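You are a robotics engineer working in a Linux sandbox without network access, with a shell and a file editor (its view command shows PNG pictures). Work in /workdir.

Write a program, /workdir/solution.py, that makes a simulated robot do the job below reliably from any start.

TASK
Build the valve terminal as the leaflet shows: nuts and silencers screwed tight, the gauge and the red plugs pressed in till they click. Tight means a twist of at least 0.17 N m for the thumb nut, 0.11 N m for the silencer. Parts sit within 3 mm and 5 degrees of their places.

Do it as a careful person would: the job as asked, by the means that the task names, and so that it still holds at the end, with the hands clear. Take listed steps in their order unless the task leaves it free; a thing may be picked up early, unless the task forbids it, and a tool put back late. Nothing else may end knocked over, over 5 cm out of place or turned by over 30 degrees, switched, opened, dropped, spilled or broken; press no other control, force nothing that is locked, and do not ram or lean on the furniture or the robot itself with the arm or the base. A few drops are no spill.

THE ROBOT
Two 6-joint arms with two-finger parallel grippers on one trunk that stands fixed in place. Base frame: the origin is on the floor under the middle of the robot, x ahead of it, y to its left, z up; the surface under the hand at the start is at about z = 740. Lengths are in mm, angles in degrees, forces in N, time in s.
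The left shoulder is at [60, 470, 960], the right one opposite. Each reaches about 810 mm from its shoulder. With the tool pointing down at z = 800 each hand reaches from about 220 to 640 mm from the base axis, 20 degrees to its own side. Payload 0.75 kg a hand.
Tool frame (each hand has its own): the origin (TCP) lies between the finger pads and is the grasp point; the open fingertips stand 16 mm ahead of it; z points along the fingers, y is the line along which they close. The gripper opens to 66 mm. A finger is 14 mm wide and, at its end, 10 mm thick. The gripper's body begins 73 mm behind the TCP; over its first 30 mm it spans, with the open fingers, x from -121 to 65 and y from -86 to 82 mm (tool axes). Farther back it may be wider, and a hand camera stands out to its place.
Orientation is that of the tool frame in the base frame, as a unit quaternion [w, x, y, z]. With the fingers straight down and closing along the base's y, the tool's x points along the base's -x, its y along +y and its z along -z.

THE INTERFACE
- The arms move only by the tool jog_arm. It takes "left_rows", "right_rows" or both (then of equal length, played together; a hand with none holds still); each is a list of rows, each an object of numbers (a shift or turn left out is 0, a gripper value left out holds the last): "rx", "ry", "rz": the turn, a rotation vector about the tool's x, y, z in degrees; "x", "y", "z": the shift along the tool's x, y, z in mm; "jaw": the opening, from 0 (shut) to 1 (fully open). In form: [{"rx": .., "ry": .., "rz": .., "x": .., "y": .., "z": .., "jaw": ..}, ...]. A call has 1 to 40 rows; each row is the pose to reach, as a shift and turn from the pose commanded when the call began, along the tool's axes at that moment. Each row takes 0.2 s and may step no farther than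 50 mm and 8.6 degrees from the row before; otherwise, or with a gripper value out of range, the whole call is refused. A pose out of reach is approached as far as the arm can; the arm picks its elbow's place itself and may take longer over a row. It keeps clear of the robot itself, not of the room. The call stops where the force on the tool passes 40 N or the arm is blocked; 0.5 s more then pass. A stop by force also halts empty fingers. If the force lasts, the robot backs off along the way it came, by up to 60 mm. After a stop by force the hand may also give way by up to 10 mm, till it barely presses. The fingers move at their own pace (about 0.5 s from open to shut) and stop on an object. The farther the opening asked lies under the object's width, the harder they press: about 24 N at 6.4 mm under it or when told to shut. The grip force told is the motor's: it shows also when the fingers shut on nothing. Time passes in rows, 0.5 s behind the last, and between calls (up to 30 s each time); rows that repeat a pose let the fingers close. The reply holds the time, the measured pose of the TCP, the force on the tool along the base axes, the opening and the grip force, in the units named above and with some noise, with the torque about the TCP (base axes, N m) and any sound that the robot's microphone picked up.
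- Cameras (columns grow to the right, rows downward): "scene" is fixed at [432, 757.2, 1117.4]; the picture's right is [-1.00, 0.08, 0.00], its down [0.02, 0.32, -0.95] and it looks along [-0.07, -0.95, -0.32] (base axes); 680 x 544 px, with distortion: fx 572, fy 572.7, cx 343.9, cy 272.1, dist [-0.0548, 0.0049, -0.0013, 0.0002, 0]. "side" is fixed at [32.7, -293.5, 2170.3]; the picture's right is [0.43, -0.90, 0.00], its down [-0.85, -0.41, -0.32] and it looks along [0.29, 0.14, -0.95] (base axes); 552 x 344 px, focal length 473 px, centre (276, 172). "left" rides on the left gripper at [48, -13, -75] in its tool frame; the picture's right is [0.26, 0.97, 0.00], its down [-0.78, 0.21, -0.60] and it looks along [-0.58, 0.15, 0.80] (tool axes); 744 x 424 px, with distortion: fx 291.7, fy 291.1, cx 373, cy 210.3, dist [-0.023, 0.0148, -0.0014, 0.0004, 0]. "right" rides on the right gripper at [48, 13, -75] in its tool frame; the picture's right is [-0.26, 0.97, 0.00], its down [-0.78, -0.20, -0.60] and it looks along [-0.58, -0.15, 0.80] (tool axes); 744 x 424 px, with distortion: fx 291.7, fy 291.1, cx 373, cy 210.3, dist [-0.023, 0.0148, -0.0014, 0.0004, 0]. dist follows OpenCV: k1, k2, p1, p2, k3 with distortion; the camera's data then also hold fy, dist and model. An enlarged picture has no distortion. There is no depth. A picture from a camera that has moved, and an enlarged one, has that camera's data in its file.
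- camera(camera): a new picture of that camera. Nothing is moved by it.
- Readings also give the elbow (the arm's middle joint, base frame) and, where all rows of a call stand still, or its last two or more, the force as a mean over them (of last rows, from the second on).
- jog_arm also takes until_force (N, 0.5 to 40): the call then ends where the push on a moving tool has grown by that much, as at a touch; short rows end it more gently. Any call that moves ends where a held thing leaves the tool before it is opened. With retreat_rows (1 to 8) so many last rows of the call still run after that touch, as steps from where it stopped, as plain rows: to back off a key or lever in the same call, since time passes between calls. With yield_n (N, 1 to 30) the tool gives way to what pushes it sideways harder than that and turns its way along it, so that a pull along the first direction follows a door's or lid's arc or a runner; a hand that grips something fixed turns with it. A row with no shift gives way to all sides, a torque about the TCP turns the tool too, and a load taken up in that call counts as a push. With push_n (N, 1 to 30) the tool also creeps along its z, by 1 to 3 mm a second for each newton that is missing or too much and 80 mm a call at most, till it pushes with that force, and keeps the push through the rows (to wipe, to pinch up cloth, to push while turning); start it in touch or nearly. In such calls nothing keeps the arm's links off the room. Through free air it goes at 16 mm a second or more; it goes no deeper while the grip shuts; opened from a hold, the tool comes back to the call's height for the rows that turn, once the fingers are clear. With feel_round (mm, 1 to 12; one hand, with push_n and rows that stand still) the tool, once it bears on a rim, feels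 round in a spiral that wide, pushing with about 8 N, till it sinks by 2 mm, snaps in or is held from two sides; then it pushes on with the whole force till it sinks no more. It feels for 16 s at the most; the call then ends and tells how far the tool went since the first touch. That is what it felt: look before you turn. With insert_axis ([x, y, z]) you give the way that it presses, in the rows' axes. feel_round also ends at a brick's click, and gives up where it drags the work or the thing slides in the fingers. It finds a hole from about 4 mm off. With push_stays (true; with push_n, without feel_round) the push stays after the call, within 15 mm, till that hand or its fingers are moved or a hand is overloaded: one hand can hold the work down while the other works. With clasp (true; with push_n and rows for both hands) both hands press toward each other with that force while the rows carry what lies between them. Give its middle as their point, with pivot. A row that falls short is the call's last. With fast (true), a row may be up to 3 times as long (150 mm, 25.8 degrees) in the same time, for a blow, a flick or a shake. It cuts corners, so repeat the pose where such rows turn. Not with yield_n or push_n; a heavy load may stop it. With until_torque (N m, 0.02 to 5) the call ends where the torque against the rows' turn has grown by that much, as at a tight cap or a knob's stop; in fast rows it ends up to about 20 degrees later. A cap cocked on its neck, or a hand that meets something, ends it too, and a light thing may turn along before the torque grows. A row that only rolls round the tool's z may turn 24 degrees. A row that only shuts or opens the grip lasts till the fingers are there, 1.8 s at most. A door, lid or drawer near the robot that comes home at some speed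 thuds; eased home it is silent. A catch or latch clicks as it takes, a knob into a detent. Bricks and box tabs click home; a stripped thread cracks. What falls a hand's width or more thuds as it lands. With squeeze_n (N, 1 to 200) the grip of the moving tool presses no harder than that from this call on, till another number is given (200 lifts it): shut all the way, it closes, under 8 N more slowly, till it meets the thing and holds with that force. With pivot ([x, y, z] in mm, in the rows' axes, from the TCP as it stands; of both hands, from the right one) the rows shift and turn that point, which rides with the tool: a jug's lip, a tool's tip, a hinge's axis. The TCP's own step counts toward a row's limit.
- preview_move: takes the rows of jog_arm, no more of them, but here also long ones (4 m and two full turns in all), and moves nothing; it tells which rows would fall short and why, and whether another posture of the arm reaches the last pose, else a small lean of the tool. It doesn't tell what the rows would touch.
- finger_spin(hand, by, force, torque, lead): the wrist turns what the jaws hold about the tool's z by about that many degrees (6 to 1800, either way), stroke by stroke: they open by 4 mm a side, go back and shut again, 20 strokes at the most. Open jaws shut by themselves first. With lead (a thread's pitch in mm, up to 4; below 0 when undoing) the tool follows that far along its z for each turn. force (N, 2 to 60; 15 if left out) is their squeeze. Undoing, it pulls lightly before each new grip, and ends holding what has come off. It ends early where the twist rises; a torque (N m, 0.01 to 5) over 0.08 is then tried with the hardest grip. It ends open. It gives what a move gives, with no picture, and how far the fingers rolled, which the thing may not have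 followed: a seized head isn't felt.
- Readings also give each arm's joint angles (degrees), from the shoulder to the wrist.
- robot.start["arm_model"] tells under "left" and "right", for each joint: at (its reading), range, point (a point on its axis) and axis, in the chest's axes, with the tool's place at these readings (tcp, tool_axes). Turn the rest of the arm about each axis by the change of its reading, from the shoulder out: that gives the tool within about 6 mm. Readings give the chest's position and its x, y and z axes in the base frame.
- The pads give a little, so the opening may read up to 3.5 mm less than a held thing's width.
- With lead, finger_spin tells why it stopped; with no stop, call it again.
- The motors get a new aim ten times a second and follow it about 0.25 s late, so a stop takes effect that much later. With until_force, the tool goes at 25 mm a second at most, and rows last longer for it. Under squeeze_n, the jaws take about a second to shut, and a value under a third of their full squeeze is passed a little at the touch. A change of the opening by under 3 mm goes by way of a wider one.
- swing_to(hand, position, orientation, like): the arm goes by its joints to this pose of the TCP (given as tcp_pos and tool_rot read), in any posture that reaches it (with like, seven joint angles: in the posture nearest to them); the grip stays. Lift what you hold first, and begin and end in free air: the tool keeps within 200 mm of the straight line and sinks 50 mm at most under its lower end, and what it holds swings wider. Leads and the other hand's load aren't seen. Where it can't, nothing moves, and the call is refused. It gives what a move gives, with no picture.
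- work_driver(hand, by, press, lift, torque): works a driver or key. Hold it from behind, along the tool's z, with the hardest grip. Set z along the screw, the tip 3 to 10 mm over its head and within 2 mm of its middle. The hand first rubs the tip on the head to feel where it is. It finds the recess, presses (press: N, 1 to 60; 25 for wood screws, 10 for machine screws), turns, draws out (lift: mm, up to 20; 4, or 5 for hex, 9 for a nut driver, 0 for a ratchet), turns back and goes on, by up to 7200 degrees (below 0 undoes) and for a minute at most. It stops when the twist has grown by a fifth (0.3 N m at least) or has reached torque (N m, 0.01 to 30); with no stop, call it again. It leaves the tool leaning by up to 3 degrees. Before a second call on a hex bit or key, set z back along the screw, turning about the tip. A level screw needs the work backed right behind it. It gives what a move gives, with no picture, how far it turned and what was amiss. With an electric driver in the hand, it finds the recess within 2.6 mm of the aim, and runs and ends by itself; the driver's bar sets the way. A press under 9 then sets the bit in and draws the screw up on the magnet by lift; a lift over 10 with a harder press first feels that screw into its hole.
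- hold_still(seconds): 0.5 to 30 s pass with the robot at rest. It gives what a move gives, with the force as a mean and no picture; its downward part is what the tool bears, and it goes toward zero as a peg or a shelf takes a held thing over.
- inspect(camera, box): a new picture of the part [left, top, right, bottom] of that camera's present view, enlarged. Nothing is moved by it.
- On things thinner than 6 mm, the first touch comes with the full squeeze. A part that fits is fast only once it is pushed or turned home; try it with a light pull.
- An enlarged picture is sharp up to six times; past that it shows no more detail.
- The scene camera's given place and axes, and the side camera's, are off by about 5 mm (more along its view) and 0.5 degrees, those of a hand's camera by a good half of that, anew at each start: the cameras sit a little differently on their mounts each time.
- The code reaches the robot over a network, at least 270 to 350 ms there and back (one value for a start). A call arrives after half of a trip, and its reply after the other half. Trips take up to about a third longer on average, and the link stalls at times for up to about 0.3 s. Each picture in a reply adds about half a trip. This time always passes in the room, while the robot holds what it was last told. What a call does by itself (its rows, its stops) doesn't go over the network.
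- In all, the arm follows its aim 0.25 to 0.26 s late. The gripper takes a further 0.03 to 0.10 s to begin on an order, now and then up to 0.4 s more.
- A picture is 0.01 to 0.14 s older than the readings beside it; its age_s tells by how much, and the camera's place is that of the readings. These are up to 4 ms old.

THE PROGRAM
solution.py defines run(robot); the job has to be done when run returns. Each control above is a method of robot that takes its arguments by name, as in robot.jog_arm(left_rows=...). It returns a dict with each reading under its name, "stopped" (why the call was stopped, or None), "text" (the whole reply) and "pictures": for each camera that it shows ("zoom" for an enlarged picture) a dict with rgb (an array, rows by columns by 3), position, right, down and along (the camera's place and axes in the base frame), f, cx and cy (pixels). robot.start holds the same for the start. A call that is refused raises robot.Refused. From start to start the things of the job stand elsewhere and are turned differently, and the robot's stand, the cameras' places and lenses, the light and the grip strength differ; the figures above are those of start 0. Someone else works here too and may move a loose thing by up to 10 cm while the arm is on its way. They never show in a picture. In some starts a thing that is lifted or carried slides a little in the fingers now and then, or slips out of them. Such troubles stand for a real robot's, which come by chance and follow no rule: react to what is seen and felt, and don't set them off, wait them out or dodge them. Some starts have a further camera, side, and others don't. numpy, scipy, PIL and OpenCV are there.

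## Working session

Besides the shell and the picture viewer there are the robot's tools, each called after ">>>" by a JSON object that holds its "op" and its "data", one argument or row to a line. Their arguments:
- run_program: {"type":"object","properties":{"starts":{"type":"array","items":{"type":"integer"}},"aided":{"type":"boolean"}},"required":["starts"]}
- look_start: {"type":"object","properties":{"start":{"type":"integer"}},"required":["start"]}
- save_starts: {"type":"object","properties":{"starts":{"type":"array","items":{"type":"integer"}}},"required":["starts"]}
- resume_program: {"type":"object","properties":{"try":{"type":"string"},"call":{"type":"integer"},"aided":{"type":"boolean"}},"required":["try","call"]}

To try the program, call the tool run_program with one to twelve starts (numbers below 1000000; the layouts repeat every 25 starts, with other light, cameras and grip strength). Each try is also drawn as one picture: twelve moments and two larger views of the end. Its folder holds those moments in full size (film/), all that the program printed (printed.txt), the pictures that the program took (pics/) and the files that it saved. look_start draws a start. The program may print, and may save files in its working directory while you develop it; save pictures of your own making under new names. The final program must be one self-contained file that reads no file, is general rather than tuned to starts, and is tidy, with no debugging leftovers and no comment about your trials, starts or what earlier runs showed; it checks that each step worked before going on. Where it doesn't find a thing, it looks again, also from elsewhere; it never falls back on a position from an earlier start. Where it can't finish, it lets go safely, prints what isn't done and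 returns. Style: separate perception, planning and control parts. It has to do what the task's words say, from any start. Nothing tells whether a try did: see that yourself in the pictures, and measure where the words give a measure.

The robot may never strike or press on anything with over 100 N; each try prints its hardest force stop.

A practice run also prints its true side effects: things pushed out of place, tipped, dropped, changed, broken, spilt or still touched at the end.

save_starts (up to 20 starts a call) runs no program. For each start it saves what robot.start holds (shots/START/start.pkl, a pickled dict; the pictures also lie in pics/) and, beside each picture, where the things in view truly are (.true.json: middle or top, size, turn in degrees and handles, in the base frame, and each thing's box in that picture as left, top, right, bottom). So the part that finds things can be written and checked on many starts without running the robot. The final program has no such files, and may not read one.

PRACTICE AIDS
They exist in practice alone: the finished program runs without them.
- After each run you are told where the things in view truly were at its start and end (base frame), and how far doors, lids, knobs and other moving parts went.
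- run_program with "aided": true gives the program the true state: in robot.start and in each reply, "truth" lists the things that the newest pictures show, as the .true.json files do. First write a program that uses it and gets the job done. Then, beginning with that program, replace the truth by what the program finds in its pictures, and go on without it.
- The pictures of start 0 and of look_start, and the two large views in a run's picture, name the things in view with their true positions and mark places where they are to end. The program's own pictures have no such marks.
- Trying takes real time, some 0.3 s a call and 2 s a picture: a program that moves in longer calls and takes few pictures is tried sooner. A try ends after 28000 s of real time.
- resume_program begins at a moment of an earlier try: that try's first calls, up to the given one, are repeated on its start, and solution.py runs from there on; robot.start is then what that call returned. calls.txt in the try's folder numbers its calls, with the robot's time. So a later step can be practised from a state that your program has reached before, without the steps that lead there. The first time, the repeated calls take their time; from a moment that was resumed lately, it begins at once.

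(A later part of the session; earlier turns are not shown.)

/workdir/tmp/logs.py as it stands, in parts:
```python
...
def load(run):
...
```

```bash
cd /workdir && cat src/70*.py src/80*.py exp/dev.py exp/main.py exp/cfg.py mk
```

```text
# ======================================================================================
# Control: what one hand does with its camera's help
# ======================================================================================

class Hand:
    """`part` is what the hand holds, by `grasp`."""

    PARKING = {"left": hand_pose((330, 420, 1030)), "right": hand_pose((330, -480, 1030))}
    OFFSETS = ((0, 0, 0), (0, 0, 0), (0.9, 0, 0), (-0.9, 0, 0), (0, 0.9, 0), (0, -0.9, 0))
    PUSH, MOST_STROKES, LONGEST_STROKE = 12.0, 40, 300.0

    def __init__(self, robot, name, world):
        self.name, self.world = name, world
        self.arm = Arm(robot, name, world.calibration)
        self.eye = Eye(robot, self.arm, world)
        self.part, self.grasp = None, None

    @property
    def tip(self):
        """The held part's foot in the tool's frame."""
        return inverse(self.grasp.tool)[:3, 3]

    @property
    def lever(self):
        return 0.0 if self.part.kind.is_round else self.part.kind.shape.radius * 0.7

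    def _outline(self, opening):
        points = [finger_points(opening), HOUSING_POINTS]
        if self.part is not None:
            points.append(apply(inverse(self.grasp.tool), skin(self.part.kind.shape.solids, 10)))
        return np.concatenate(points)

    def move_to(self, tool, opening=None, stay_clear=False):
        """Goes to the pose over all that is known, or to a clear pose straight above it."""
        arm, offsets = self.arm, self.world.calibration.offsets(self.name)
        terrain = Terrain(self.world.bodies(without=self.part))
        points = self._outline(max(arm.opening, opening or 0))
        if stay_clear:
            tool = raised(tool, max(terrain.lift(apply(tool, points)), 0))
        arm.travel(route(terrain, arm.linkage, arm.joints + offsets, arm.joints_for(tool) + offsets, points),
                   tool, opening)

    def park(self):
        if np.linalg.norm(self.arm.miss(self.PARKING[self.name], np.zeros(3))[:3]) > 60:
            self.move_to(self.PARKING[self.name])

    def look_at(self, part, pick):
        """Where the part lies, as seen on the way to that pick."""
        self.move_to(pick.tool @ pose((0, 0, -60)), FULL_OPENING, stay_clear=True)
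        frame = self.eye.loose_part(part)
        if frame is None:
            raise Trouble(f"the {part.kind.name} is not where it was")
        return frame

    def pick_up(self, part, pick, tool):
        """Shuts the fingers on the part with the hand at `tool`, lifts it and sees how it is held."""
        arm, centre = self.arm, np.zeros(3)
        above = 6 - Terrain(self.world.bodies()).gap(apply(tool, finger_points(pick.opening)), Terrain.WIDE)
        self.move_to(raised(tool, above), pick.opening)
        arm.arrive(raised(tool, above), centre)
        height = arm.descend(tool, centre, 20)
        if height > 2.5:
            raise Trouble(f"the fingers met something beside the {part.kind.name}")
        miss = inverse(tool) @ arm.tool
        arm.grip(0)
        note("gripped", arm.opening, pick.grasp.width, pose_twist(miss))
        if not -4.5 < arm.opening - pick.grasp.width < (9 if pick.opening == FULL_OPENING else 2.5):
            arm.grip(pick.opening)
            raise Trouble(f"the fingers did not shut on the {part.kind.name} as they should")
        self.part, self.grasp = part, Grasp(pick.grasp.tool @ pose(miss[:3, 3] * [1, 0, 1]), pick.grasp.width)
        self.move_to(raised(arm.tool, 30), stay_clear=True)
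        self._look_at_load()

    def _look_at_load(self, over_station=False):
        """Renews the grasp from a new picture, and returns the station's pose in it."""
        if self.arm.opening < self.grasp.width - 5:
            raise Trouble(f"the {self.part.kind.name} has left the fingers")
        tool, station = self.eye.held_part(self.part, self.grasp, over_station)
        if tool is None:
            raise Trouble(f"the {self.part.kind.name} does not show in the fingers")
        note("held", pose_twist(inverse(self.grasp.tool) @ tool))
        self.grasp = Grasp(tool, self.grasp.width)
        return self.world.station if station is None else station

    def let_go(self, room):
        """Takes the load off the part, opens the fingers by that much and rises clear."""
        arm = self.arm
        arm.swing(arm.slack_aim())
        self.part.frame = arm.tool @ inverse(self.grasp.tool)
        arm.grip(self.grasp.width + room)
        self.part = None
        self.move_to(raised(arm.tool, 30), stay_clear=True)

    def set_down(self, frame):
        """Stands the held part on a free spot."""
        self.move_to(frame @ self.grasp.tool, stay_clear=True)
        self._look_at_load()
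        tool = frame @ self.grasp.tool
        self.move_to(raised(tool, 14))
        self.arm.arrive(raised(tool, 10), self.tip)
        note("set down", self.arm.descend(tool, self.tip, self.lever, to=-5, give=1.5))
        self.let_go(Plan.PICK_ROOM)

    def install(self, plan, frame):
        """Brings the held part into its seat, which `frame` is in the plan, fixes it there and lets go."""
        step, seat = plan.step, inverse(plan.station) @ frame
        fix = {"set": self._set, "press": self._press, "screw": self._screw}[step.fixing]
        for offset in self.OFFSETS:
            tool = self._line_up(step, moved(seat, offset))
            if fix(plan, seat, tool):
                self.let_go(Plan.SEAT_ROOM)
                return
        raise Trouble(f"the {step.kind.name} does not go in")

    def _line_up(self, step, seat):
        """Brings the part close over the way into its seat; returns the hand's pose at which it would be home."""
        arm = self.arm
        self.move_to(raised(self.world.station @ seat @ self.grasp.tool, step.entry), stay_clear=True)
        tool = self._look_at_load(over_station=True) @ seat @ self.grasp.tool
        arm.arrive(raised(tool, -arm.miss(tool, self.tip)[2] - 4), self.tip)
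        arm.descend(tool, self.tip, self.lever, to=step.entry + 7)
        return self._look_at_load(over_station=True) @ seat @ self.grasp.tool

    def _offset_from(self, seat):
        """Where the held part is seen to be, in the frame of its seat."""
        station = self._look_at_load(over_station=True)
        offset = pose_twist(inverse(station @ seat) @ self.arm.tool @ inverse(self.grasp.tool))
        note("offset", offset)
        return offset

    def _set(self, plan, seat, tool):
        """Lowers the part over its pins or studs."""
        entry = plan.step.entry
        if self.arm.descend(tool, self.tip, self.lever, to=entry - 4, give=2.5) > entry - 2.5:
            self._offset_from(seat)
            return False
        self.arm.descend(tool, self.tip, self.lever, to=-2, give=6)
        offset = self._offset_from(seat)
        return np.hypot(*offset[:2]) < 2 and offset[2] < 1.8 and np.abs(offset[3:]).max() < 3.5

    def _press(self, plan, seat, tool):
        """Presses the part into its port till it clicks."""
        self.arm.descend(tool, self.tip, self.lever, to=plan.step.entry - 3, give=1.5)
        heard = self.arm.feel_in(self.PUSH)
        offset = self._offset_from(seat)
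        return "snap" in heard

    def _screw(self, plan, seat, tool):
        """Sets the part on its thread and turns it, stroke by stroke, till the fingers slip on it."""
        arm, step = self.arm, plan.step
        if arm.descend(tool, self.tip, self.lever, to=2, give=2) > step.entry - 3:
            arm.feel_in(self.PUSH)
        offset = self._offset_from(seat)
        if np.hypot(*offset[:2]) > 1.8 or offset[2] > step.entry - 1.2:
            return False
        opening = self.grasp.width + Plan.SEAT_ROOM
        roll = arm.joints[5] * arm.linkage.sense[5]
        least, most = plan.free_roll(tool, opening, -168 - roll, 168 - roll)
        stroke, by, friction = min(most - least, self.LONGEST_STROKE), most, np.inf
        note("window", least, most)
        for count in range(self.MOST_STROKES):
            arm.swing(arm.leaning_aim(1.5))
            twist = arm.roll(by)
            note("stroke", by, twist, friction, -arm.miss(tool, self.tip)[2], arm.miss(tool, np.zeros(3))[:2], arm.opening, arm.heard)
            if twist - friction > step.twist:
                return True
            arm.swing(arm.slack_aim())
            arm.grip(opening)
            friction, by = arm.roll(-stroke), stroke
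            arm.grip(0)
            if count > 9: return True
        return False


# ======================================================================================
# The job
# ======================================================================================

class Job:
    STATION_VIEWS = ((340, 20, 0), (240, 70, 10), (230, -30, -10), (230, 45, 30), (200, 110, 0),
                     (300, -10, 15), (280, 90, -10), (260, 0, -15), (320, 45, 10))
    TABLE_VIEWS = {"left": ((350, 150, 0, -20), (400, 150, 0, -10), (450, 300, -30, -20)),
                   "right": ((250, 0, 0, -10), (400, -225, 60, -10), (400, -300, 0, -20), (400, -375, 60, -20),
                             (500, -375, 60, -20), (350, -525, 0, -20))}
    VIEW_CHANGES = ((0, 0, 0, 0), (-30, 40, -45, 12), (30, -40, 40, 8))
    ATTEMPTS, MOST_STOPS = 6, 4

    def __init__(self, robot):
        self.world = World(Calibration(robot.start))
        self.hands = {name: Hand(robot, name, self.world) for name in HANDS}

    def use(self, name):
        """That hand, once the other is out of its way."""
        for hand in self.hands.values():
            if hand.name != name:
                hand.park()
        return self.hands[name]

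    def calibrate(self):
        """Finds the station, and from several views of it learns where each hand truly is."""
        calibration = self.world.calibration
        for hand in self.hands.values():
            hand.arm.swing(hand.arm.joints_for(Hand.PARKING[hand.name]))
        for name in HANDS[::-1]:
            hand = self.use(name)
            for view in self.STATION_VIEWS:
                target = apply(self.world.station, (-30 if calibration.sightings else -60, 0, 0))
                hand.move_to(view_pose(calibration, name, target, *view), FULL_OPENING)
                hand.eye.shoot()
                hand.eye.station()
                if calibration.knows(name) == 5:
                    break
            if calibration.knows(name) < 3:
                raise Trouble(f"the {name} camera does not find the manifold")
        note("calibration", calibration.values.reshape(5, 6))

    def survey(self, kind):
        """Looks the table over, and again from elsewhere while no part of that kind is found."""
        views = []
        for change in self.VIEW_CHANGES:
            for name, places in self.TABLE_VIEWS.items():
                hand = self.use(name)
                for x, y, yaw, tilt in np.add(places, change):
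                    hand.move_to(hand_pose((x, y, 1010), yaw, tilt), FULL_OPENING)
                    views.append(hand.eye.view())
            self.world.take_stock(views)
            if any(part.kind is kind for part in self.world.loose):
                return
            views = []
        raise Trouble(f"no {kind.name} is to be seen")

    def _best_pick(self, plan):
        return plan.pick({name: hand.arm.tool for name, hand in self.hands.items()})

    def _take(self, plan):
        """Looks at the plan's part from near by and picks it up; returns the hand that holds it."""
        part, pick, sunk = plan.part, self._best_pick(plan), 0.0
        for _ in range(3):
            if pick is None:
                break
            frame = self.use(pick.hand).look_at(part, pick)
            sunk = min(0.0, apply(frame, part.kind.shape.corners)[:, 2].min() - TABLE_TOP)
            note("seen", part.kind.name, pose_twist(inverse(part.frame) @ frame), sunk)
            part.frame, before, pick = raised(frame, -sunk), pick, self._best_pick(plan)
            if pick is not None and pick.hand == before.hand and angle_between(pick.tool[:3, 0], before.tool[:3, 0]) < 35:
                break
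        if pick is None:
            raise Trouble(f"the {part.kind.name} can't be grasped where it lies")
        note("pick", pick.hand, pick.cost, pose_twist(pick.grasp.tool), pick.grasp.width, pick.opening, pick.tool[:3, 3], pick.tool[:3, 2])
        hand = self.use(pick.hand)
        hand.pick_up(part, pick, raised(pick.tool, sunk))
        return hand

    def _bring(self, plan):
        """Moves the plan's part to where the plan ends, by way of stops if need be; returns the hand that did it."""
        for _ in range(self.MOST_STOPS + 1):
            hand = self._take(plan)
            frame, is_seat = plan.place(hand.name, hand.grasp)
            if frame is None:
                raise Trouble(f"there is no place for the {plan.kind.name} as it is held")
            if is_seat:
                hand.install(plan, frame)
                return hand
            hand.set_down(frame)
            if plan.step is None:
                return hand
        raise Trouble(f"the {plan.kind.name} does not come to its seat")

    def _plan_for(self, step):
        """A plan for the handiest loose part of the step's kind; a neighbour that bars all grasps is put aside."""
        plans = [Plan(self.world, part, step) for part in self.world.loose if part.kind is step.kind]
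        costs = [getattr(self._best_pick(plan), "cost", np.inf) for plan in plans]
        plan = plans[int(np.argmin(costs))]
        if np.isinf(min(costs)):
            self._bring(Plan(self.world, self.world.neighbour(plan.part), None, away_from=plan.part))
            plan = Plan(self.world, plan.part, step)
        return plan

    def _check(self, hand, step, part=None):
        """Whether the step's part is seen in its seat."""
        frame, seat = hand.eye.seated_part(step, without=part or step)
        if frame is None:
            return False
        offset = inverse(seat) @ frame
        turned_by = (heading(offset[:, 0]) + step.kind.alike / 2) % step.kind.alike - step.kind.alike / 2 if step.kind.alike else 0
        note("check", step.kind.name, pose_twist(offset))
        return np.linalg.norm(offset[:3, 3]) < 2.5 and angle_between(offset[:3, 2], Z) < 4.5 and abs(turned_by) < 4.5

    def recover(self):
        """Leaves both hands empty and clear of the table."""
        for hand in self.hands.values():
            if hand.part is not None and hand.arm.opening > hand.grasp.width - 5:
                frame, _ = Plan(self.world, hand.part, None).place(hand.name, hand.grasp)
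                hand.set_down(frame)
            hand.part = None

    def do(self, step):
        """Brings one part into its seat, starting afresh from a new look at the table after any trouble."""
        stale = False
        for _ in range(self.ATTEMPTS):
            try:
                if stale or not any(part.kind is step.kind for part in self.world.loose):
                    self.recover()
                    self.survey(step.kind)
                plan = self._plan_for(step)
                hand = self._bring(plan)
                if not self._check(hand, step, plan.part):
                    raise Trouble(f"the {step.kind.name} does not sit right")
                self.world.loose.remove(plan.part)
                self.world.seated.append(step)
                note("DONE", step.kind.name)
                return
            except Trouble as trouble:
                print(f"Trouble: {trouble}.")
                note("TROUBLE", trouble)
                stale = True
                if DEV_STOP: break
        raise Trouble(f"the {step.kind.name} could not be put {step.where}")


def job(robot):
    job = Job(robot)
    try:
        job.calibrate()
        for step in STEPS:
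            job.do(step)
    except Trouble as trouble:
        print(f"Stopped: {trouble}.")
    for hand in job.hands.values():
        hand.park()
    for step in STEPS:
        if step not in job.world.seated:
            print(f"Not done: the {step.kind.name} {step.where}.")
            break


# ---- development only ----
import pickle, time, traceback
np.set_printoptions(precision=2, suppress=True, linewidth=200)
NOTES = []
CLOCK = [0, 0.0]
def note(*a):
    import io
    s = io.StringIO(); print('[%d %.0f]' % tuple(CLOCK), *[round(x, 2) if isinstance(x, float) else x for x in a], file=s); NOTES.append(s.getvalue())
def pack(reply):
    r = dict(reply)
    if r.get('pictures'):
        r['pictures'] = {k: {**{a: b for a, b in p.items() if a != 'rgb'}, 'png': cv2.imencode('.png', np.ascontiguousarray(p['rgb'][:, :, ::-1]), [cv2.IMWRITE_PNG_COMPRESSION, 1])[1]} for k, p in r['pictures'].items()}
    return r
def unpack(reply):
    r = dict(reply)
    if r.get('pictures'):
        r['pictures'] = {k: {**p, 'rgb': cv2.imdecode(p['png'], 1)[:, :, ::-1]} for k, p in r['pictures'].items()}
    return r
class EndOfLog(BaseException): pass
def load_log(run):
    import glob
    with open(glob.glob('/workdir/runs/%s*/log.pkl' % run)[0], 'rb') as f:
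        while True:
            try: x = pickle.load(f)
            except EOFError: return
            if isinstance(x, list): yield from x
            else: yield x
class Recorder:
    """Logs calls; the first `upto` calls are answered from an old log."""
    def __init__(s, robot, old=None, upto=0):
        s.robot, s.old, s.upto, s.n = robot, old, upto, 0
        s.start = unpack(next(old)[2]) if old else robot.start
        s.Refused = robot.Refused if robot else ValueError
        s.file = open('log.pkl', 'wb') if robot else None
        s.write(('start', {}, pack(s.start)))
    def write(s, entry):
        s.n += 1
        if s.file: pickle.dump(entry, s.file); s.file.flush()
    def __getattr__(s, name):
        def call(**kw):
            n = s.n; CLOCK[0] = n
            if n <= s.upto:
                entry = next(s.old, None)
                if entry is None: raise EndOfLog()
                if entry[0] != name: note('REPLAY DIFFERS', n, name, entry[0]); print(NOTES[-1]); raise EndOfLog()
                s.write(entry); r = entry[2]
                if isinstance(r, str): raise s.Refused(r)
                r = unpack(r)
            else:
                if s.robot is None: raise EndOfLog()
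                try: r = getattr(s.robot, name)(**kw)
                except s.Refused as e:
                    s.write((name, kw, str(e))); note('REFUSED', name, e); raise
                s.write((name, kw, pack(r)))
            if 'time' in r: CLOCK[1] = r['time']
            extra = [l for l in r.get('text', '').split('\n') if l and not l.startswith(('time', 'left_', 'right_', 'chest', 'left joints allow', 'right joints allow', 'truth', 'stops so far'))]
            if extra and name not in ('camera', 'inspect'): note('TEXT', name, ' | '.join(extra)[:400])
            return r
        return call
REPLAY = None
def dev_run(robot, job):
    old, upto = (load_log(REPLAY[0]), REPLAY[1]) if REPLAY else (None, 0)
    rec = Recorder(robot, old, upto)
    try: job(rec)
    except EndOfLog: pass
    except Exception: note(traceback.format_exc()); print(traceback.format_exc()[-400:])
    finally:
        note('CPU', time.process_time())
        if robot is not None: open('notes.txt', 'w').write(''.join(NOTES))
    return rec
DEV_STOP = True
DRAW = None
SHAPE_NAMES = {id(MANIFOLD): 'manifold', **{id(k.shape): k.name for k in KINDS}}
def draw(pic, bodies, others, up):
    im = pic.rgb[:, :, ::-1].copy()
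    for i, b in enumerate(bodies):
        s = sample_edges(pic, b, bodies[:i] + bodies[i + 1:] + others, up, 3, 1)
        for p, c in zip(s.pixels, s.contrast):
            q = np.round(p).astype(int); im[q[1], q[0]] = (0, 255, 255) if np.linalg.norm(c) > 10 else (255, 0, 255)
    return im
def note_fit(eye, shape, guess, fit, others):
    note('fit', SHAPE_NAMES[id(shape)], fit.support, fit.samples, pose_twist(inverse(guess) @ fit.frame))
    if DRAW and DRAW[0] <= CLOCK[0] <= DRAW[1]:
        for k, pic in enumerate(eye.pictures):
            cv2.imwrite('/workdir/tmp/v/%04d_%d_%s_%d.png' % (CLOCK[0], len(NOTES), SHAPE_NAMES[id(shape)].split()[0], k), draw(pic, [Body(shape, fit.frame)], others, inverse(eye.camera)[:3, 2]))
def run(robot): dev_run(robot, job)
DEV_STOP = False
Job.ATTEMPTS = 3
#!/bin/bash
# mk [extra files] : builds a development solution.py
cd /workdir; cat src/[1-8]*.py exp/dev.py exp/main.py "$@" > solution.py; python3 -m py_compile solution.py
```

```bash
cd /workdir && cat exp/n1.py; cat tmp/plan.py tmp/planall.sh; cat nt py; cat tmp/logs.py tmp/show.py tmp/pics.py tmp/replay.py; nproc; ls runs
```

```text
def job(robot):
    S = unpack(next(load_log('022_start7'))[2]); C = Calibration(S); A = Arm.__new__(Arm)
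    A.robot, A.hand, A.calibration, A.linkage = robot, 'left', C, C.linkages['left']
    A._read(robot.start if 'left_tcp_pos' in robot.start else robot.hold_still(seconds=0.5))
    A.aim, A.way = A.joints, np.ones(6)
    A.lag_rising = np.array([-0.15, 0.25, -0.1, -0.25, -0.25, -0.25]); A.lag_falling = np.array([0.15, 2.3, 0.85, 0.25, 0.25, 0.25])
    def st(tag): note(tag, A.tool[:3, 3], 'q5', A.joints[5], 'T', A.torque[2], 'w', A.opening, A.heard)
    def truth():
        r = robot.camera(camera='scene')
        note('   truth', [(t['name'][:5], t['centre'][2], t['yaw'], t['tilt']) for t in r.get('truth', []) if t['name'] in ('clamp bar', 'thumb nut') and t['centre'][2] > 790])
    def roll(by): A.swing(A.aim + np.r_[0, 0, 0, 0, 0, by * A.linkage.sense[5]])
    A.swing(A.slack_aim()); st('start'); T0 = A.tool
    A.swing(A.leaning_aim(1.5)); roll(130); st('fwd'); turned_by = 130
    def regrip():
        A.swing(A.slack_aim()); A.grip(40)
        A.swing(np.r_[A.aim[:5], 150]); st('back')
        T = raised(T0, 8 - min(turned_by / 360, 6)) @ yawed(-37.5 - 150)
        m = A.miss(T, np.zeros(3))
        if not -3 < m[2] < 1.5 or np.hypot(*m[:2]) > 2.5:
            A.go_straight(raised(T, 16)); A.arrive(raised(T, 12), np.zeros(3)); A.descend(T, np.zeros(3), 20); st('again')
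        A.grip(0); st('shut')
    for k in range(6):
        regrip(); A.swing(A.slack_aim()); roll(305); turned_by += 305; st('fwd %d' % turned_by)
        if k > 3: truth()
    for k in range(2):
        regrip()
        for j in range(10):
            A.swing(A.slack_aim()); roll(30); turned_by += 30; st('fwd %d' % turned_by); truth()
            if A.torque[2] > 0.2: break
        else: continue
        break
    for j in range(4):
        if A.joints[5] < -150: break
        roll(10); st('more'); truth()
    A.swing(A.slack_aim()); A.grip(40); A.go_straight(raised(A.tool, 40)); truth()
import glob,sys
exec(''.join(open(f).read() for f in sorted(glob.glob('src/[1-5]*.py')))+open('exp/dev.py').read()+open('exp/data.py').read())
NAMES={'clamp bar':BAR,'thumb nut':NUT,'silencer':SILENCER,'blanking plug':PLUG,'pressure gauge':GAUGE}
LAY=pickle.load(open('tmp/lay.pkl','rb')); S=pickle.load(open('shots/0/start.pkl','rb'))
ST=pickle.load(open('tmp/stations.pkl','rb'))
def world(k):
    C=Calibration(S); C.AHEAD=pose([*ST[k][0][:2,3],776]); W=World(C); W.leaflet=ST[k][1]
    for i,t in enumerate(LAY[k][:13]):
        kind=[BLUE_VALVE,GREEN_VALVE,BLANK,BLUE_VALVE,ORANGE_VALVE][i] if i<5 else NAMES[t['name']]
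        W.loose.append(Part(kind,pose([*t['centre'][:2],t['foot_top_z'][0]])@yawed(t['yaw']+90)@kind.rests()[int(t['tilt']>45)]))
    return W
def desc(W,h,T):
    q=W.calibration.linkages[h].backward(T); return '%s%d/e%d'%(h[0].upper(),angle_between(T[:3,2],-Z),q[2])
if __name__=='__main__':
  print(len(FINGER_POINTS),len(HOUSING_POINTS))
  for k in map(int,sys.argv[1:]):
    W=world(k); out=[]; t0=time.time(); now={h:hand_pose((0,0,0)) for h in HANDS}
    for step in STEPS:
        parts=[p for p in W.loose if p.kind is step.kind]; part=parts[0]; s=''
        for n in range(5):
            P=Plan(W,part,step); pk=P.pick(now)
            if pk is None: s+=' NONE'; break
            sk=pose_twist(inverse(part.frame)@pk.tool@inverse(pk.grasp.tool)); rk=np.linalg.norm(sk[:2]); sk=sk[5]
            if n==0: s+='%.0f'%pk.cost
            s+=' '+desc(W,pk.hand,pk.tool)+('~%d'%round(sk) if abs(sk)>1 else '')+('r' if rk>3 else '')
            fr,seat=P.place(pk.hand,pk.grasp); s+='>'+desc(W,pk.hand,fr@pk.grasp.tool)[1:]
            if seat: break
            part.frame=fr
        W.loose.remove(part); W.seated.append(step)
        if not s.split(' ')[0].isdigit() or int(s.split(' ')[0])>7: out.append(step.kind.name.split()[0][:3]+' '+s)
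    print(k,'%.0fs'%(time.time()-t0),' | '.join(out),flush=True)
cd /workdir; export OMP_NUM_THREADS=1 OPENBLAS_NUM_THREADS=1
./py tmp/plan.py 0 1 2 3 4 5 6 7 8 9 10 11 > tmp/d1.txt 2>&1 & ./py tmp/plan.py 12 13 14 15 16 17 18 19 20 21 22 23 24 > tmp/d2.txt 2>&1; wait; cat tmp/d1.txt tmp/d2.txt | sed 's/\/e/\//g'
#!/bin/bash
# nt RUN from to [pattern to drop]
awk -v a=$2 -v b=$3 '{n=substr($1,2)+0; if ($1 ~ /^\[[0-9]+$/) on=(n>=a && n<=b); if (on) print}' /workdir/runs/$1*/notes.txt | grep -v -E "${4:-steer|match|arrive|fit|held|so far: [0-9]*, the hardest at [0-9]* N$}" | sed 's/  */ /g; s/\[ /[/g; s/ \]/]/g' | cut -c1-230
#!/bin/bash
cd /workdir; PYTHONPATH=$PYTHONPATH:/workdir exec python3 "$@"
import pickle,glob
def load(run):
    L=[]
    with open(glob.glob('/workdir/runs/%s*/log.pkl'%run)[0],'rb') as f:
        while True:
            try: x=pickle.load(f)
            except EOFError: return L
            if isinstance(x,list): return x
            L.append(x)
import sys,pickle,numpy as np
sys.path.insert(0,'/workdir/tmp')
from logs import load
L=load(sys.argv[1]); h=sys.argv[4] if len(sys.argv)>4 else 'right'
f=lambda v:' '.join('%g'%x for x in v)
for n in range(int(sys.argv[2]),min(len(L),int(sys.argv[3])+1)):
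    name,kw,r=L[n]
    if isinstance(r,str): print(n,name,r); continue
    if name in('camera','inspect'): continue
    rows=kw.get(h+'_rows',[])
    print(n,name[:3],len(rows) or '',' '.join('%s%.3g'%(k,v) for k,v in {**(rows[0] if rows else {}),**(rows[-1] if rows else {})}.items() if abs(v)>.05 or k=='jaw'),' '.join('%s=%s'%(k,v) for k,v in kw.items() if 'rows' not in k and name!='swing_to'),'|',f(r[h+'_tcp_pos']),'F',f(r[h+'_force']),'T',f(r[h+'_wrist_torque']),'w',r[h+'_gripper_width'],'q5',r[h+'_joint angles'][-1],r.get('heard') or '')
import sys,cv2,numpy as np
sys.path.insert(0,'/workdir/tmp'); from logs import load
# pics.py OUT RUN:call,call ...
ims=[]
for spec in sys.argv[2:]:
    run,calls=spec.split(':'); L=load(run)
    for n in map(int,calls.split(',')):
        for k,p in L[n][2]['pictures'].items():
            im=cv2.resize(cv2.imdecode(p['png'],1),(558,318),interpolation=cv2.INTER_AREA); cv2.putText(im,'%s %d'%(run,n),(4,16),0,0.5,(0,255,255),1); ims.append(im)
    del L
while len(ims)%3: ims.append(0*ims[0])
cv2.imwrite(sys.argv[1],np.vstack([np.hstack(ims[i:i+3]) for i in range(0,len(ims),3)]))
import sys,os
run=sys.argv[1]
exec(open(f'/workdir/runs/{run}/solution.py').read())
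REPLAY=(sys.argv[1],int(sys.argv[3])); DRAW=(int(sys.argv[2]),int(sys.argv[3]))
dev_run(None,job)
2
002_start1
004_start0
005_start0
006_start0
007_start0
007_start3
007_start7
008_start0
008_start3
009_start0
010_start0
011_start0
012_start0
013_start0
014_start0
015_start0
016_start0
017_start25
017_start26
017_start27
017_start28
017_start29
017_start30
017_start31
017_start32
017_start33
017_start34
017_start35
017_start36
018_start0
019_start37
019_start38
019_start39
019_start41
019_start42
019_start44
019_start45
019_start48
020_start0
021_start0
022_start3
022_start5
022_start7
023_start7
024_start7
```

View /workdir/start0/pics/000_scene.png

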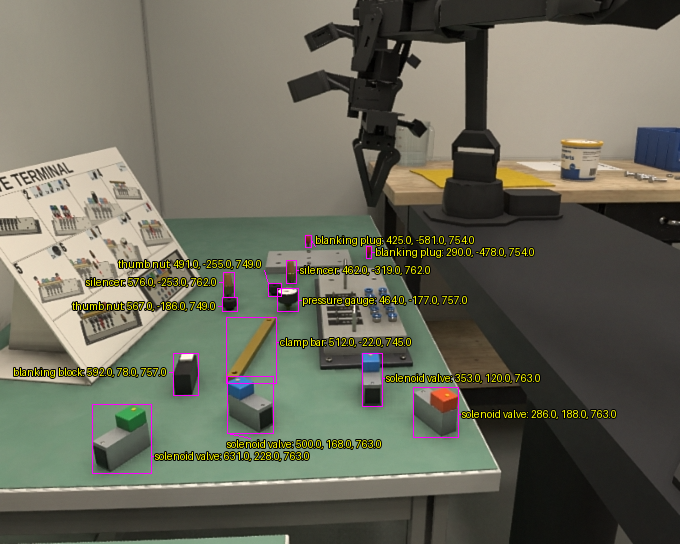

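```bash
cd /workdir && cat runs/024_start7/notes.txt | cut -c1-200 | tail -90; ls runs/024_start7; cat runs/024_start7/printed.txt | tail
```

```text
[1 720] start [414.6  49.  839.2] q5 -37.53 T 0.02 w 23.6 
[3 724] fwd [414.5  49.4 838.7] q5 -166.9 T 0.02 w 23.6 
[6 732] back [414.1  48.6 838.7] q5 149.81 T 0.01 w 40.3 
[9 736] arrive [ 1.1  -0.2   2.34  0.04  0.   -0.21] [ 0.07 -0.1   0.65  0.02 -0.56  0.31] [ 0.22  0.15  0.55 -0.23 -0.31  0.06]
[10 737] steer [ 1.2  -1.    1.49 -0.33 -0.43 -0.47]
[11 738] steer [ 0.4  -1.6   1.4  -0.49 -0.6  -0.4 ]
[11 738] again [414.2  50.6 846.1] q5 150.08 T 0.04 w 40.3 
[12 739] shut [414.8  48.6 844.3] q5 150.22 T 0.01 w 23.7 
[14 746] fwd 435 [415.7  48.8 843.2] q5 -154.32 T 0.13 w 23.8 
[17 753] back [416.5  47.7 846.3] q5 149.56 T -0.08 w 39.6 
[18 755] shut [415.2  47.  846.4] q5 149.81 T -0.02 w 23.6 
[20 761] fwd 740 [416.7  48.2 846.1] q5 -154.98 T 0.08 w 23.6 
[23 769] back [417.2  47.5 848. ] q5 149.62 T -0.07 w 40.0 
[26 773] arrive [-0.7   0.3  -1.36 -0.2  -0.11  0.12] [-0.02  0.31 -0.84 -0.04  0.75 -0.17] [ 0.2   0.45 -0.29 -0.27  0.44 -0.11]
[27 774] steer [-0.1  -0.3   0.35 -0.12 -0.18  0.03]
[28 775] steer [ 1.   -0.2   4.09  0.22 -0.31 -0.21]
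[28 775] again [413.6  49.2 843.6] q5 149.98 T -0.03 w 40.0 
[29 776] shut [414.5  50.6 841.8] q5 150.01 T 0.0 w 23.7 
[31 783] fwd 1045 [413.6  49.9 840.9] q5 -154.78 T 0.13 w 23.6 
[34 790] back [413.5  50.1 839.9] q5 149.8 T -0.02 w 39.5 
[37 795] arrive [ 0.8  -0.    1.3   0.21 -0.16  0.03] [-0.03 -0.12  0.47  0.25 -0.42 -0.09] [ 0.17  0.34  0.32 -0.02 -0.03 -0.21]
[38 796] steer [-0.6  -0.1  -1.39  0.38 -0.3  -0.13]
[39 797] steer [-0.7  -0.   -1.01  0.37 -0.14 -0.29]
[40 798] steer [-0.2  -0.7   1.4   0.39 -0.3  -0.29]
[40 798] again [414.8  49.7 844.5] q5 149.88 T -0.03 w 39.5 
[41 799] shut [414.5  51.2 841. ] q5 150.02 T 0.02 w 23.3 
[43 806] fwd 1350 [413.5  49.7 840.4] q5 -154.26 T 0.11 w 23.4 
[46 813] back [414.5  49.4 841.6] q5 149.88 T -0.06 w 40.4 
[49 817] arrive [-0.9   0.3  -1.75 -0.06  0.23  0.04] [ 0.03  0.02 -0.38 -0.22  0.26  0.02] [ 0.2   0.36 -0.06 -0.24  0.24 -0.19]
[50 818] steer [-0.1  -0.4  -0.06 -0.05  0.07  0.04]
[51 819] steer [ 0.2  -0.3  -0.04  0.11  0.09 -0.21]
[52 820] steer [-0.1  -0.4   0.8   0.04  0.   -0.21]
[52 820] again [414.7  49.4 843.3] q5 150.11 T -0.03 w 40.4 
[53 822] shut [414.8  49.4 843.1] q5 150.17 T -0.01 w 23.2 
[55 828] fwd 1655 [415.1  48.9 842.2] q5 -154.4 T 0.05 w 23.1 
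[56 828]    truth [('clamp', 811.0, -90.0, 0), ('thumb', 827.0, -71.0, 0)]
[59 836] back [415.3  48.3 843.3] q5 149.72 T -0.06 w 40.4 
[60 838] shut [414.8  47.9 843.3] q5 150.1 T -0.01 w 23.4 
[62 844] fwd 1960 [416.1  48.4 842.3] q5 -154.46 T 0.13 w 23.3 
[63 844]    truth [('clamp', 811.0, -90.0, 0), ('thumb', 826.0, -12.0, 0)]
[66 852] back [416.5  48.5 841.5] q5 149.97 T -0.03 w 40.6 
[67 854] shut [414.8  47.5 841.6] q5 149.84 T -0.01 w 23.2 
[69 856] fwd 1990 [414.3  47.4 841.1] q5 120.55 T 0.08 w 23.3 
[70 856]    truth [('clamp', 811.0, -90.0, 0), ('thumb', 826.0, -38.0, 0)]
[72 860] fwd 2020 [413.8  48.  841.1] q5 91.09 T 0.04 w 23.3 
[73 860]    truth [('clamp', 811.0, -90.0, 0), ('thumb', 826.0, -67.0, 0)]
[75 863] fwd 2050 [413.3  48.7 841.2] q5 61.79 T 0.08 w 23.3 
[76 863]    truth [('clamp', 811.0, -90.0, 0), ('thumb', 826.0, -97.0, 0)]
[78 867] fwd 2080 [413.4  49.6 841.1] q5 32.11 T 0.06 w 23.3 
[79 867]    truth [('clamp', 811.0, -90.0, 0), ('thumb', 826.0, -126.0, 0)]
[81 870] fwd 2110 [414.   50.1 841.1] q5 2.41 T 0.06 w 23.2 
[82 870]    truth [('clamp', 811.0, -90.0, 0), ('thumb', 826.0, -156.0, 0)]
[84 873] fwd 2140 [414.8  50.7 841.3] q5 -27.12 T 0.06 w 23.2 
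[85 873]    truth [('clamp', 811.0, -90.0, 0), ('thumb', 826.0, 175.0, 0)]
[87 876] fwd 2170 [415.   50.6 841.1] q5 -56.56 T 0.04 w 23.2 
[88 876]    truth [('clamp', 811.0, -90.0, 0), ('thumb', 825.0, 146.0, 0)]
[90 880] fwd 2200 [415.8  50.3 841.5] q5 -86.11 T 0.05 w 23.3 
[91 880]    truth [('clamp', 811.0, -90.0, 0), ('thumb', 825.0, 116.0, 0)]
[93 883] fwd 2230 [416.3  49.4 841.3] q5 -115.6 T 0.02 w 23.3 
[94 883]    truth [('clamp', 811.0, -90.0, 0), ('thumb', 825.0, 86.0, 0)]
[96 886] fwd 2260 [416.2  48.8 841.1] q5 -145.24 T 0.07 w 23.3 
[97 886]    truth [('clamp', 812.0, -90.0, 1), ('thumb', 825.0, 57.0, 0)]
[100 894] back [416.4  49.  841. ] q5 149.8 T -0.11 w 40.3 
[101 896] shut [414.9  48.2 840.7] q5 149.75 T 0.06 w 23.5 
[103 899] fwd 2290 [414.5  48.1 840.7] q5 120.25 T 0.05 w 23.5 
[104 899]    truth [('clamp', 812.0, -90.0, 1), ('thumb', 825.0, 29.0, 0)]
[106 902] fwd 2320 [414.2  48.3 840.5] q5 90.69 T 0.06 w 23.6 
[107 902]    truth [('clamp', 812.0, -90.0, 1), ('thumb', 825.0, -2.0, 0)]
[109 905] fwd 2350 [414.   48.8 840.5] q5 60.87 T 0.03 w 23.4 
[110 905]    truth [('clamp', 813.0, -90.0, 2), ('thumb', 825.0, -32.0, 0)]
[112 908] fwd 2380 [414.   49.2 840.4] q5 31.63 T 0.07 w 23.4 
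[113 908]    truth [('clamp', 813.0, -90.0, 2), ('thumb', 825.0, -62.0, 0)]
[115 912] fwd 2410 [414.3  49.5 840.4] q5 2.46 T 0.07 w 23.4 
[116 912]    truth [('clamp', 814.0, -90.0, 2), ('thumb', 825.0, -92.0, 0)]
[118 915] fwd 2440 [414.8  50.  840.8] q5 -27.04 T 0.09 w 23.4 
[119 915]    truth [('clamp', 814.0, -90.0, 3), ('thumb', 825.0, -121.0, 0)]
[121 918] fwd 2470 [415.2  50.  840.7] q5 -56.6 T 0.04 w 23.4 
[122 918]    truth [('clamp', 814.0, -90.0, 3), ('thumb', 825.0, -151.0, 0)]
[124 922] fwd 2500 [415.4  49.6 840.7] q5 -86.18 T 0.03 w 23.4 
[125 922]    truth [('clamp', 815.0, -90.0, 3), ('thumb', 825.0, 179.0, 0)]
[127 925] fwd 2530 [415.6  49.2 840.6] q5 -115.39 T 0.08 w 23.4 
[128 925]    truth [('clamp', 815.0, -90.0, 3), ('thumb', 825.0, 149.0, 0)]
[130 928] fwd 2560 [415.5  49.1 840.5] q5 -144.73 T 0.09 w 23.4 
[131 928]    truth [('clamp', 815.0, -90.0, 4), ('thumb', 824.0, 120.0, 0)]
[132 930] more [415.5  48.9 840.5] q5 -154.78 T 0.07 w 23.4 
[133 930]    truth [('clamp', 815.0, -90.0, 4), ('thumb', 824.0, 110.0, 0)]
[137 936]    truth [('clamp', 815.0, -90.0, 4), ('thumb', 824.0, 110.0, 0)]
[137 936] CPU 4.51
calls.txt
film
film.png
log.pkl
notes.txt
pics
printed.txt
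solution.py
```

```bash
cd /workdir && ./py - <<'E'
import sys
sys.path.insert(0,'tmp')
from logs import load
L=load('024_start7')
for n,(name,kw,r) in enumerate(L):
    if name=='camera': 
        print(r['text'][:1500]); print(r['truth'][:3]); print(r.keys()); break
for n,(name,kw,r) in enumerate(L):
    if name=='jog_arm': 
        print(r['text'][:1500]); print(r.keys()); break
E
```

```text
taken
[{'name': 'solenoid valve', 'centre': [424.0, -66.0, 799.0], 'size': [22.0, 54.0, 46.0], 'yaw': -90.0, 'tilt': 0, 'foot_top_z': [776.0, 822.0]}, {'name': 'solenoid valve', 'centre': [424.0, -10.0, 799.0], 'size': [22.0, 54.0, 46.0], 'yaw': -90.0, 'tilt': 0, 'foot_top_z': [776.0, 822.0]}, {'name': 'blanking block', 'centre': [424.0, -38.0, 793.0], 'size': [22.0, 54.0, 34.0], 'yaw': -90.0, 'tilt': 0, 'foot_top_z': [776.0, 810.0]}]
dict_keys(['stopped', 'text', 'taken', 'truth', 'pictures'])
time: 726.5
left_tcp_pos: [414.5, 49.0, 838.6]
left_tool_rot: [-0.028, 0.943, -0.332, 0.006]
left_force: [8.3, -10.7, 1.9]
left_mean force: [8.22, -10.8, 2.01]
left_wrist_torque: [0.43, 0.18, 0.03]
left_gripper_width: 40.3
left_finger_force: 0.0
left_joint angles: [51.0, 48.4, 0.0, 56.5, -3.1, 76.2, -167.1]
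left_elbow: [226.8, 264.6, 1118.2]
right_tcp_pos: [333.2, -476.6, 1040.9]
right_tool_rot: [0.027, 0.027, 0.999, 0.016]
right_force: [0.0, 0.5, -0.3]
right_mean force: [0.13, 0.0, -0.16]
right_wrist_torque: [0.04, 0.0, 0.0]
right_gripper_width: 62.2
right_finger_force: 0.0
right_joint angles: [-2.8, -18.1, 0.0, 112.6, 1.9, 82.5, 0.1]
right_elbow: [24.0, -467.8, 1263.1]
left joints allow a turn about the tool's z of: [0.0, -340.0]
chest position: [0.2, 0.0, 960.1]
chest axes: [[1.0, 0.0, 0.0], [0.0, 1.0, 0.0], [0.0, 0.0, 1.0]]
dict_keys(['stopped', 'text', 'time', 'left_tcp_pos', 'left_tool_rot', 'left_force', 'left_mean force', 'left_wrist_torque', 'left_gripper_width', 'left_finger_force', 'left_joint angles', 'left_elbow', 'right_tcp_pos', 'right_tool_rot', 'right_force', 'right_mean force', 'right_wrist_torque', 'right_gripper_width', 'right_finger_force', 'right_joint angles', 'right_elbow', "left joints allow a turn about the tool's z of", 'chest position', 'chest axes', 'truth', 'pictures'])
```

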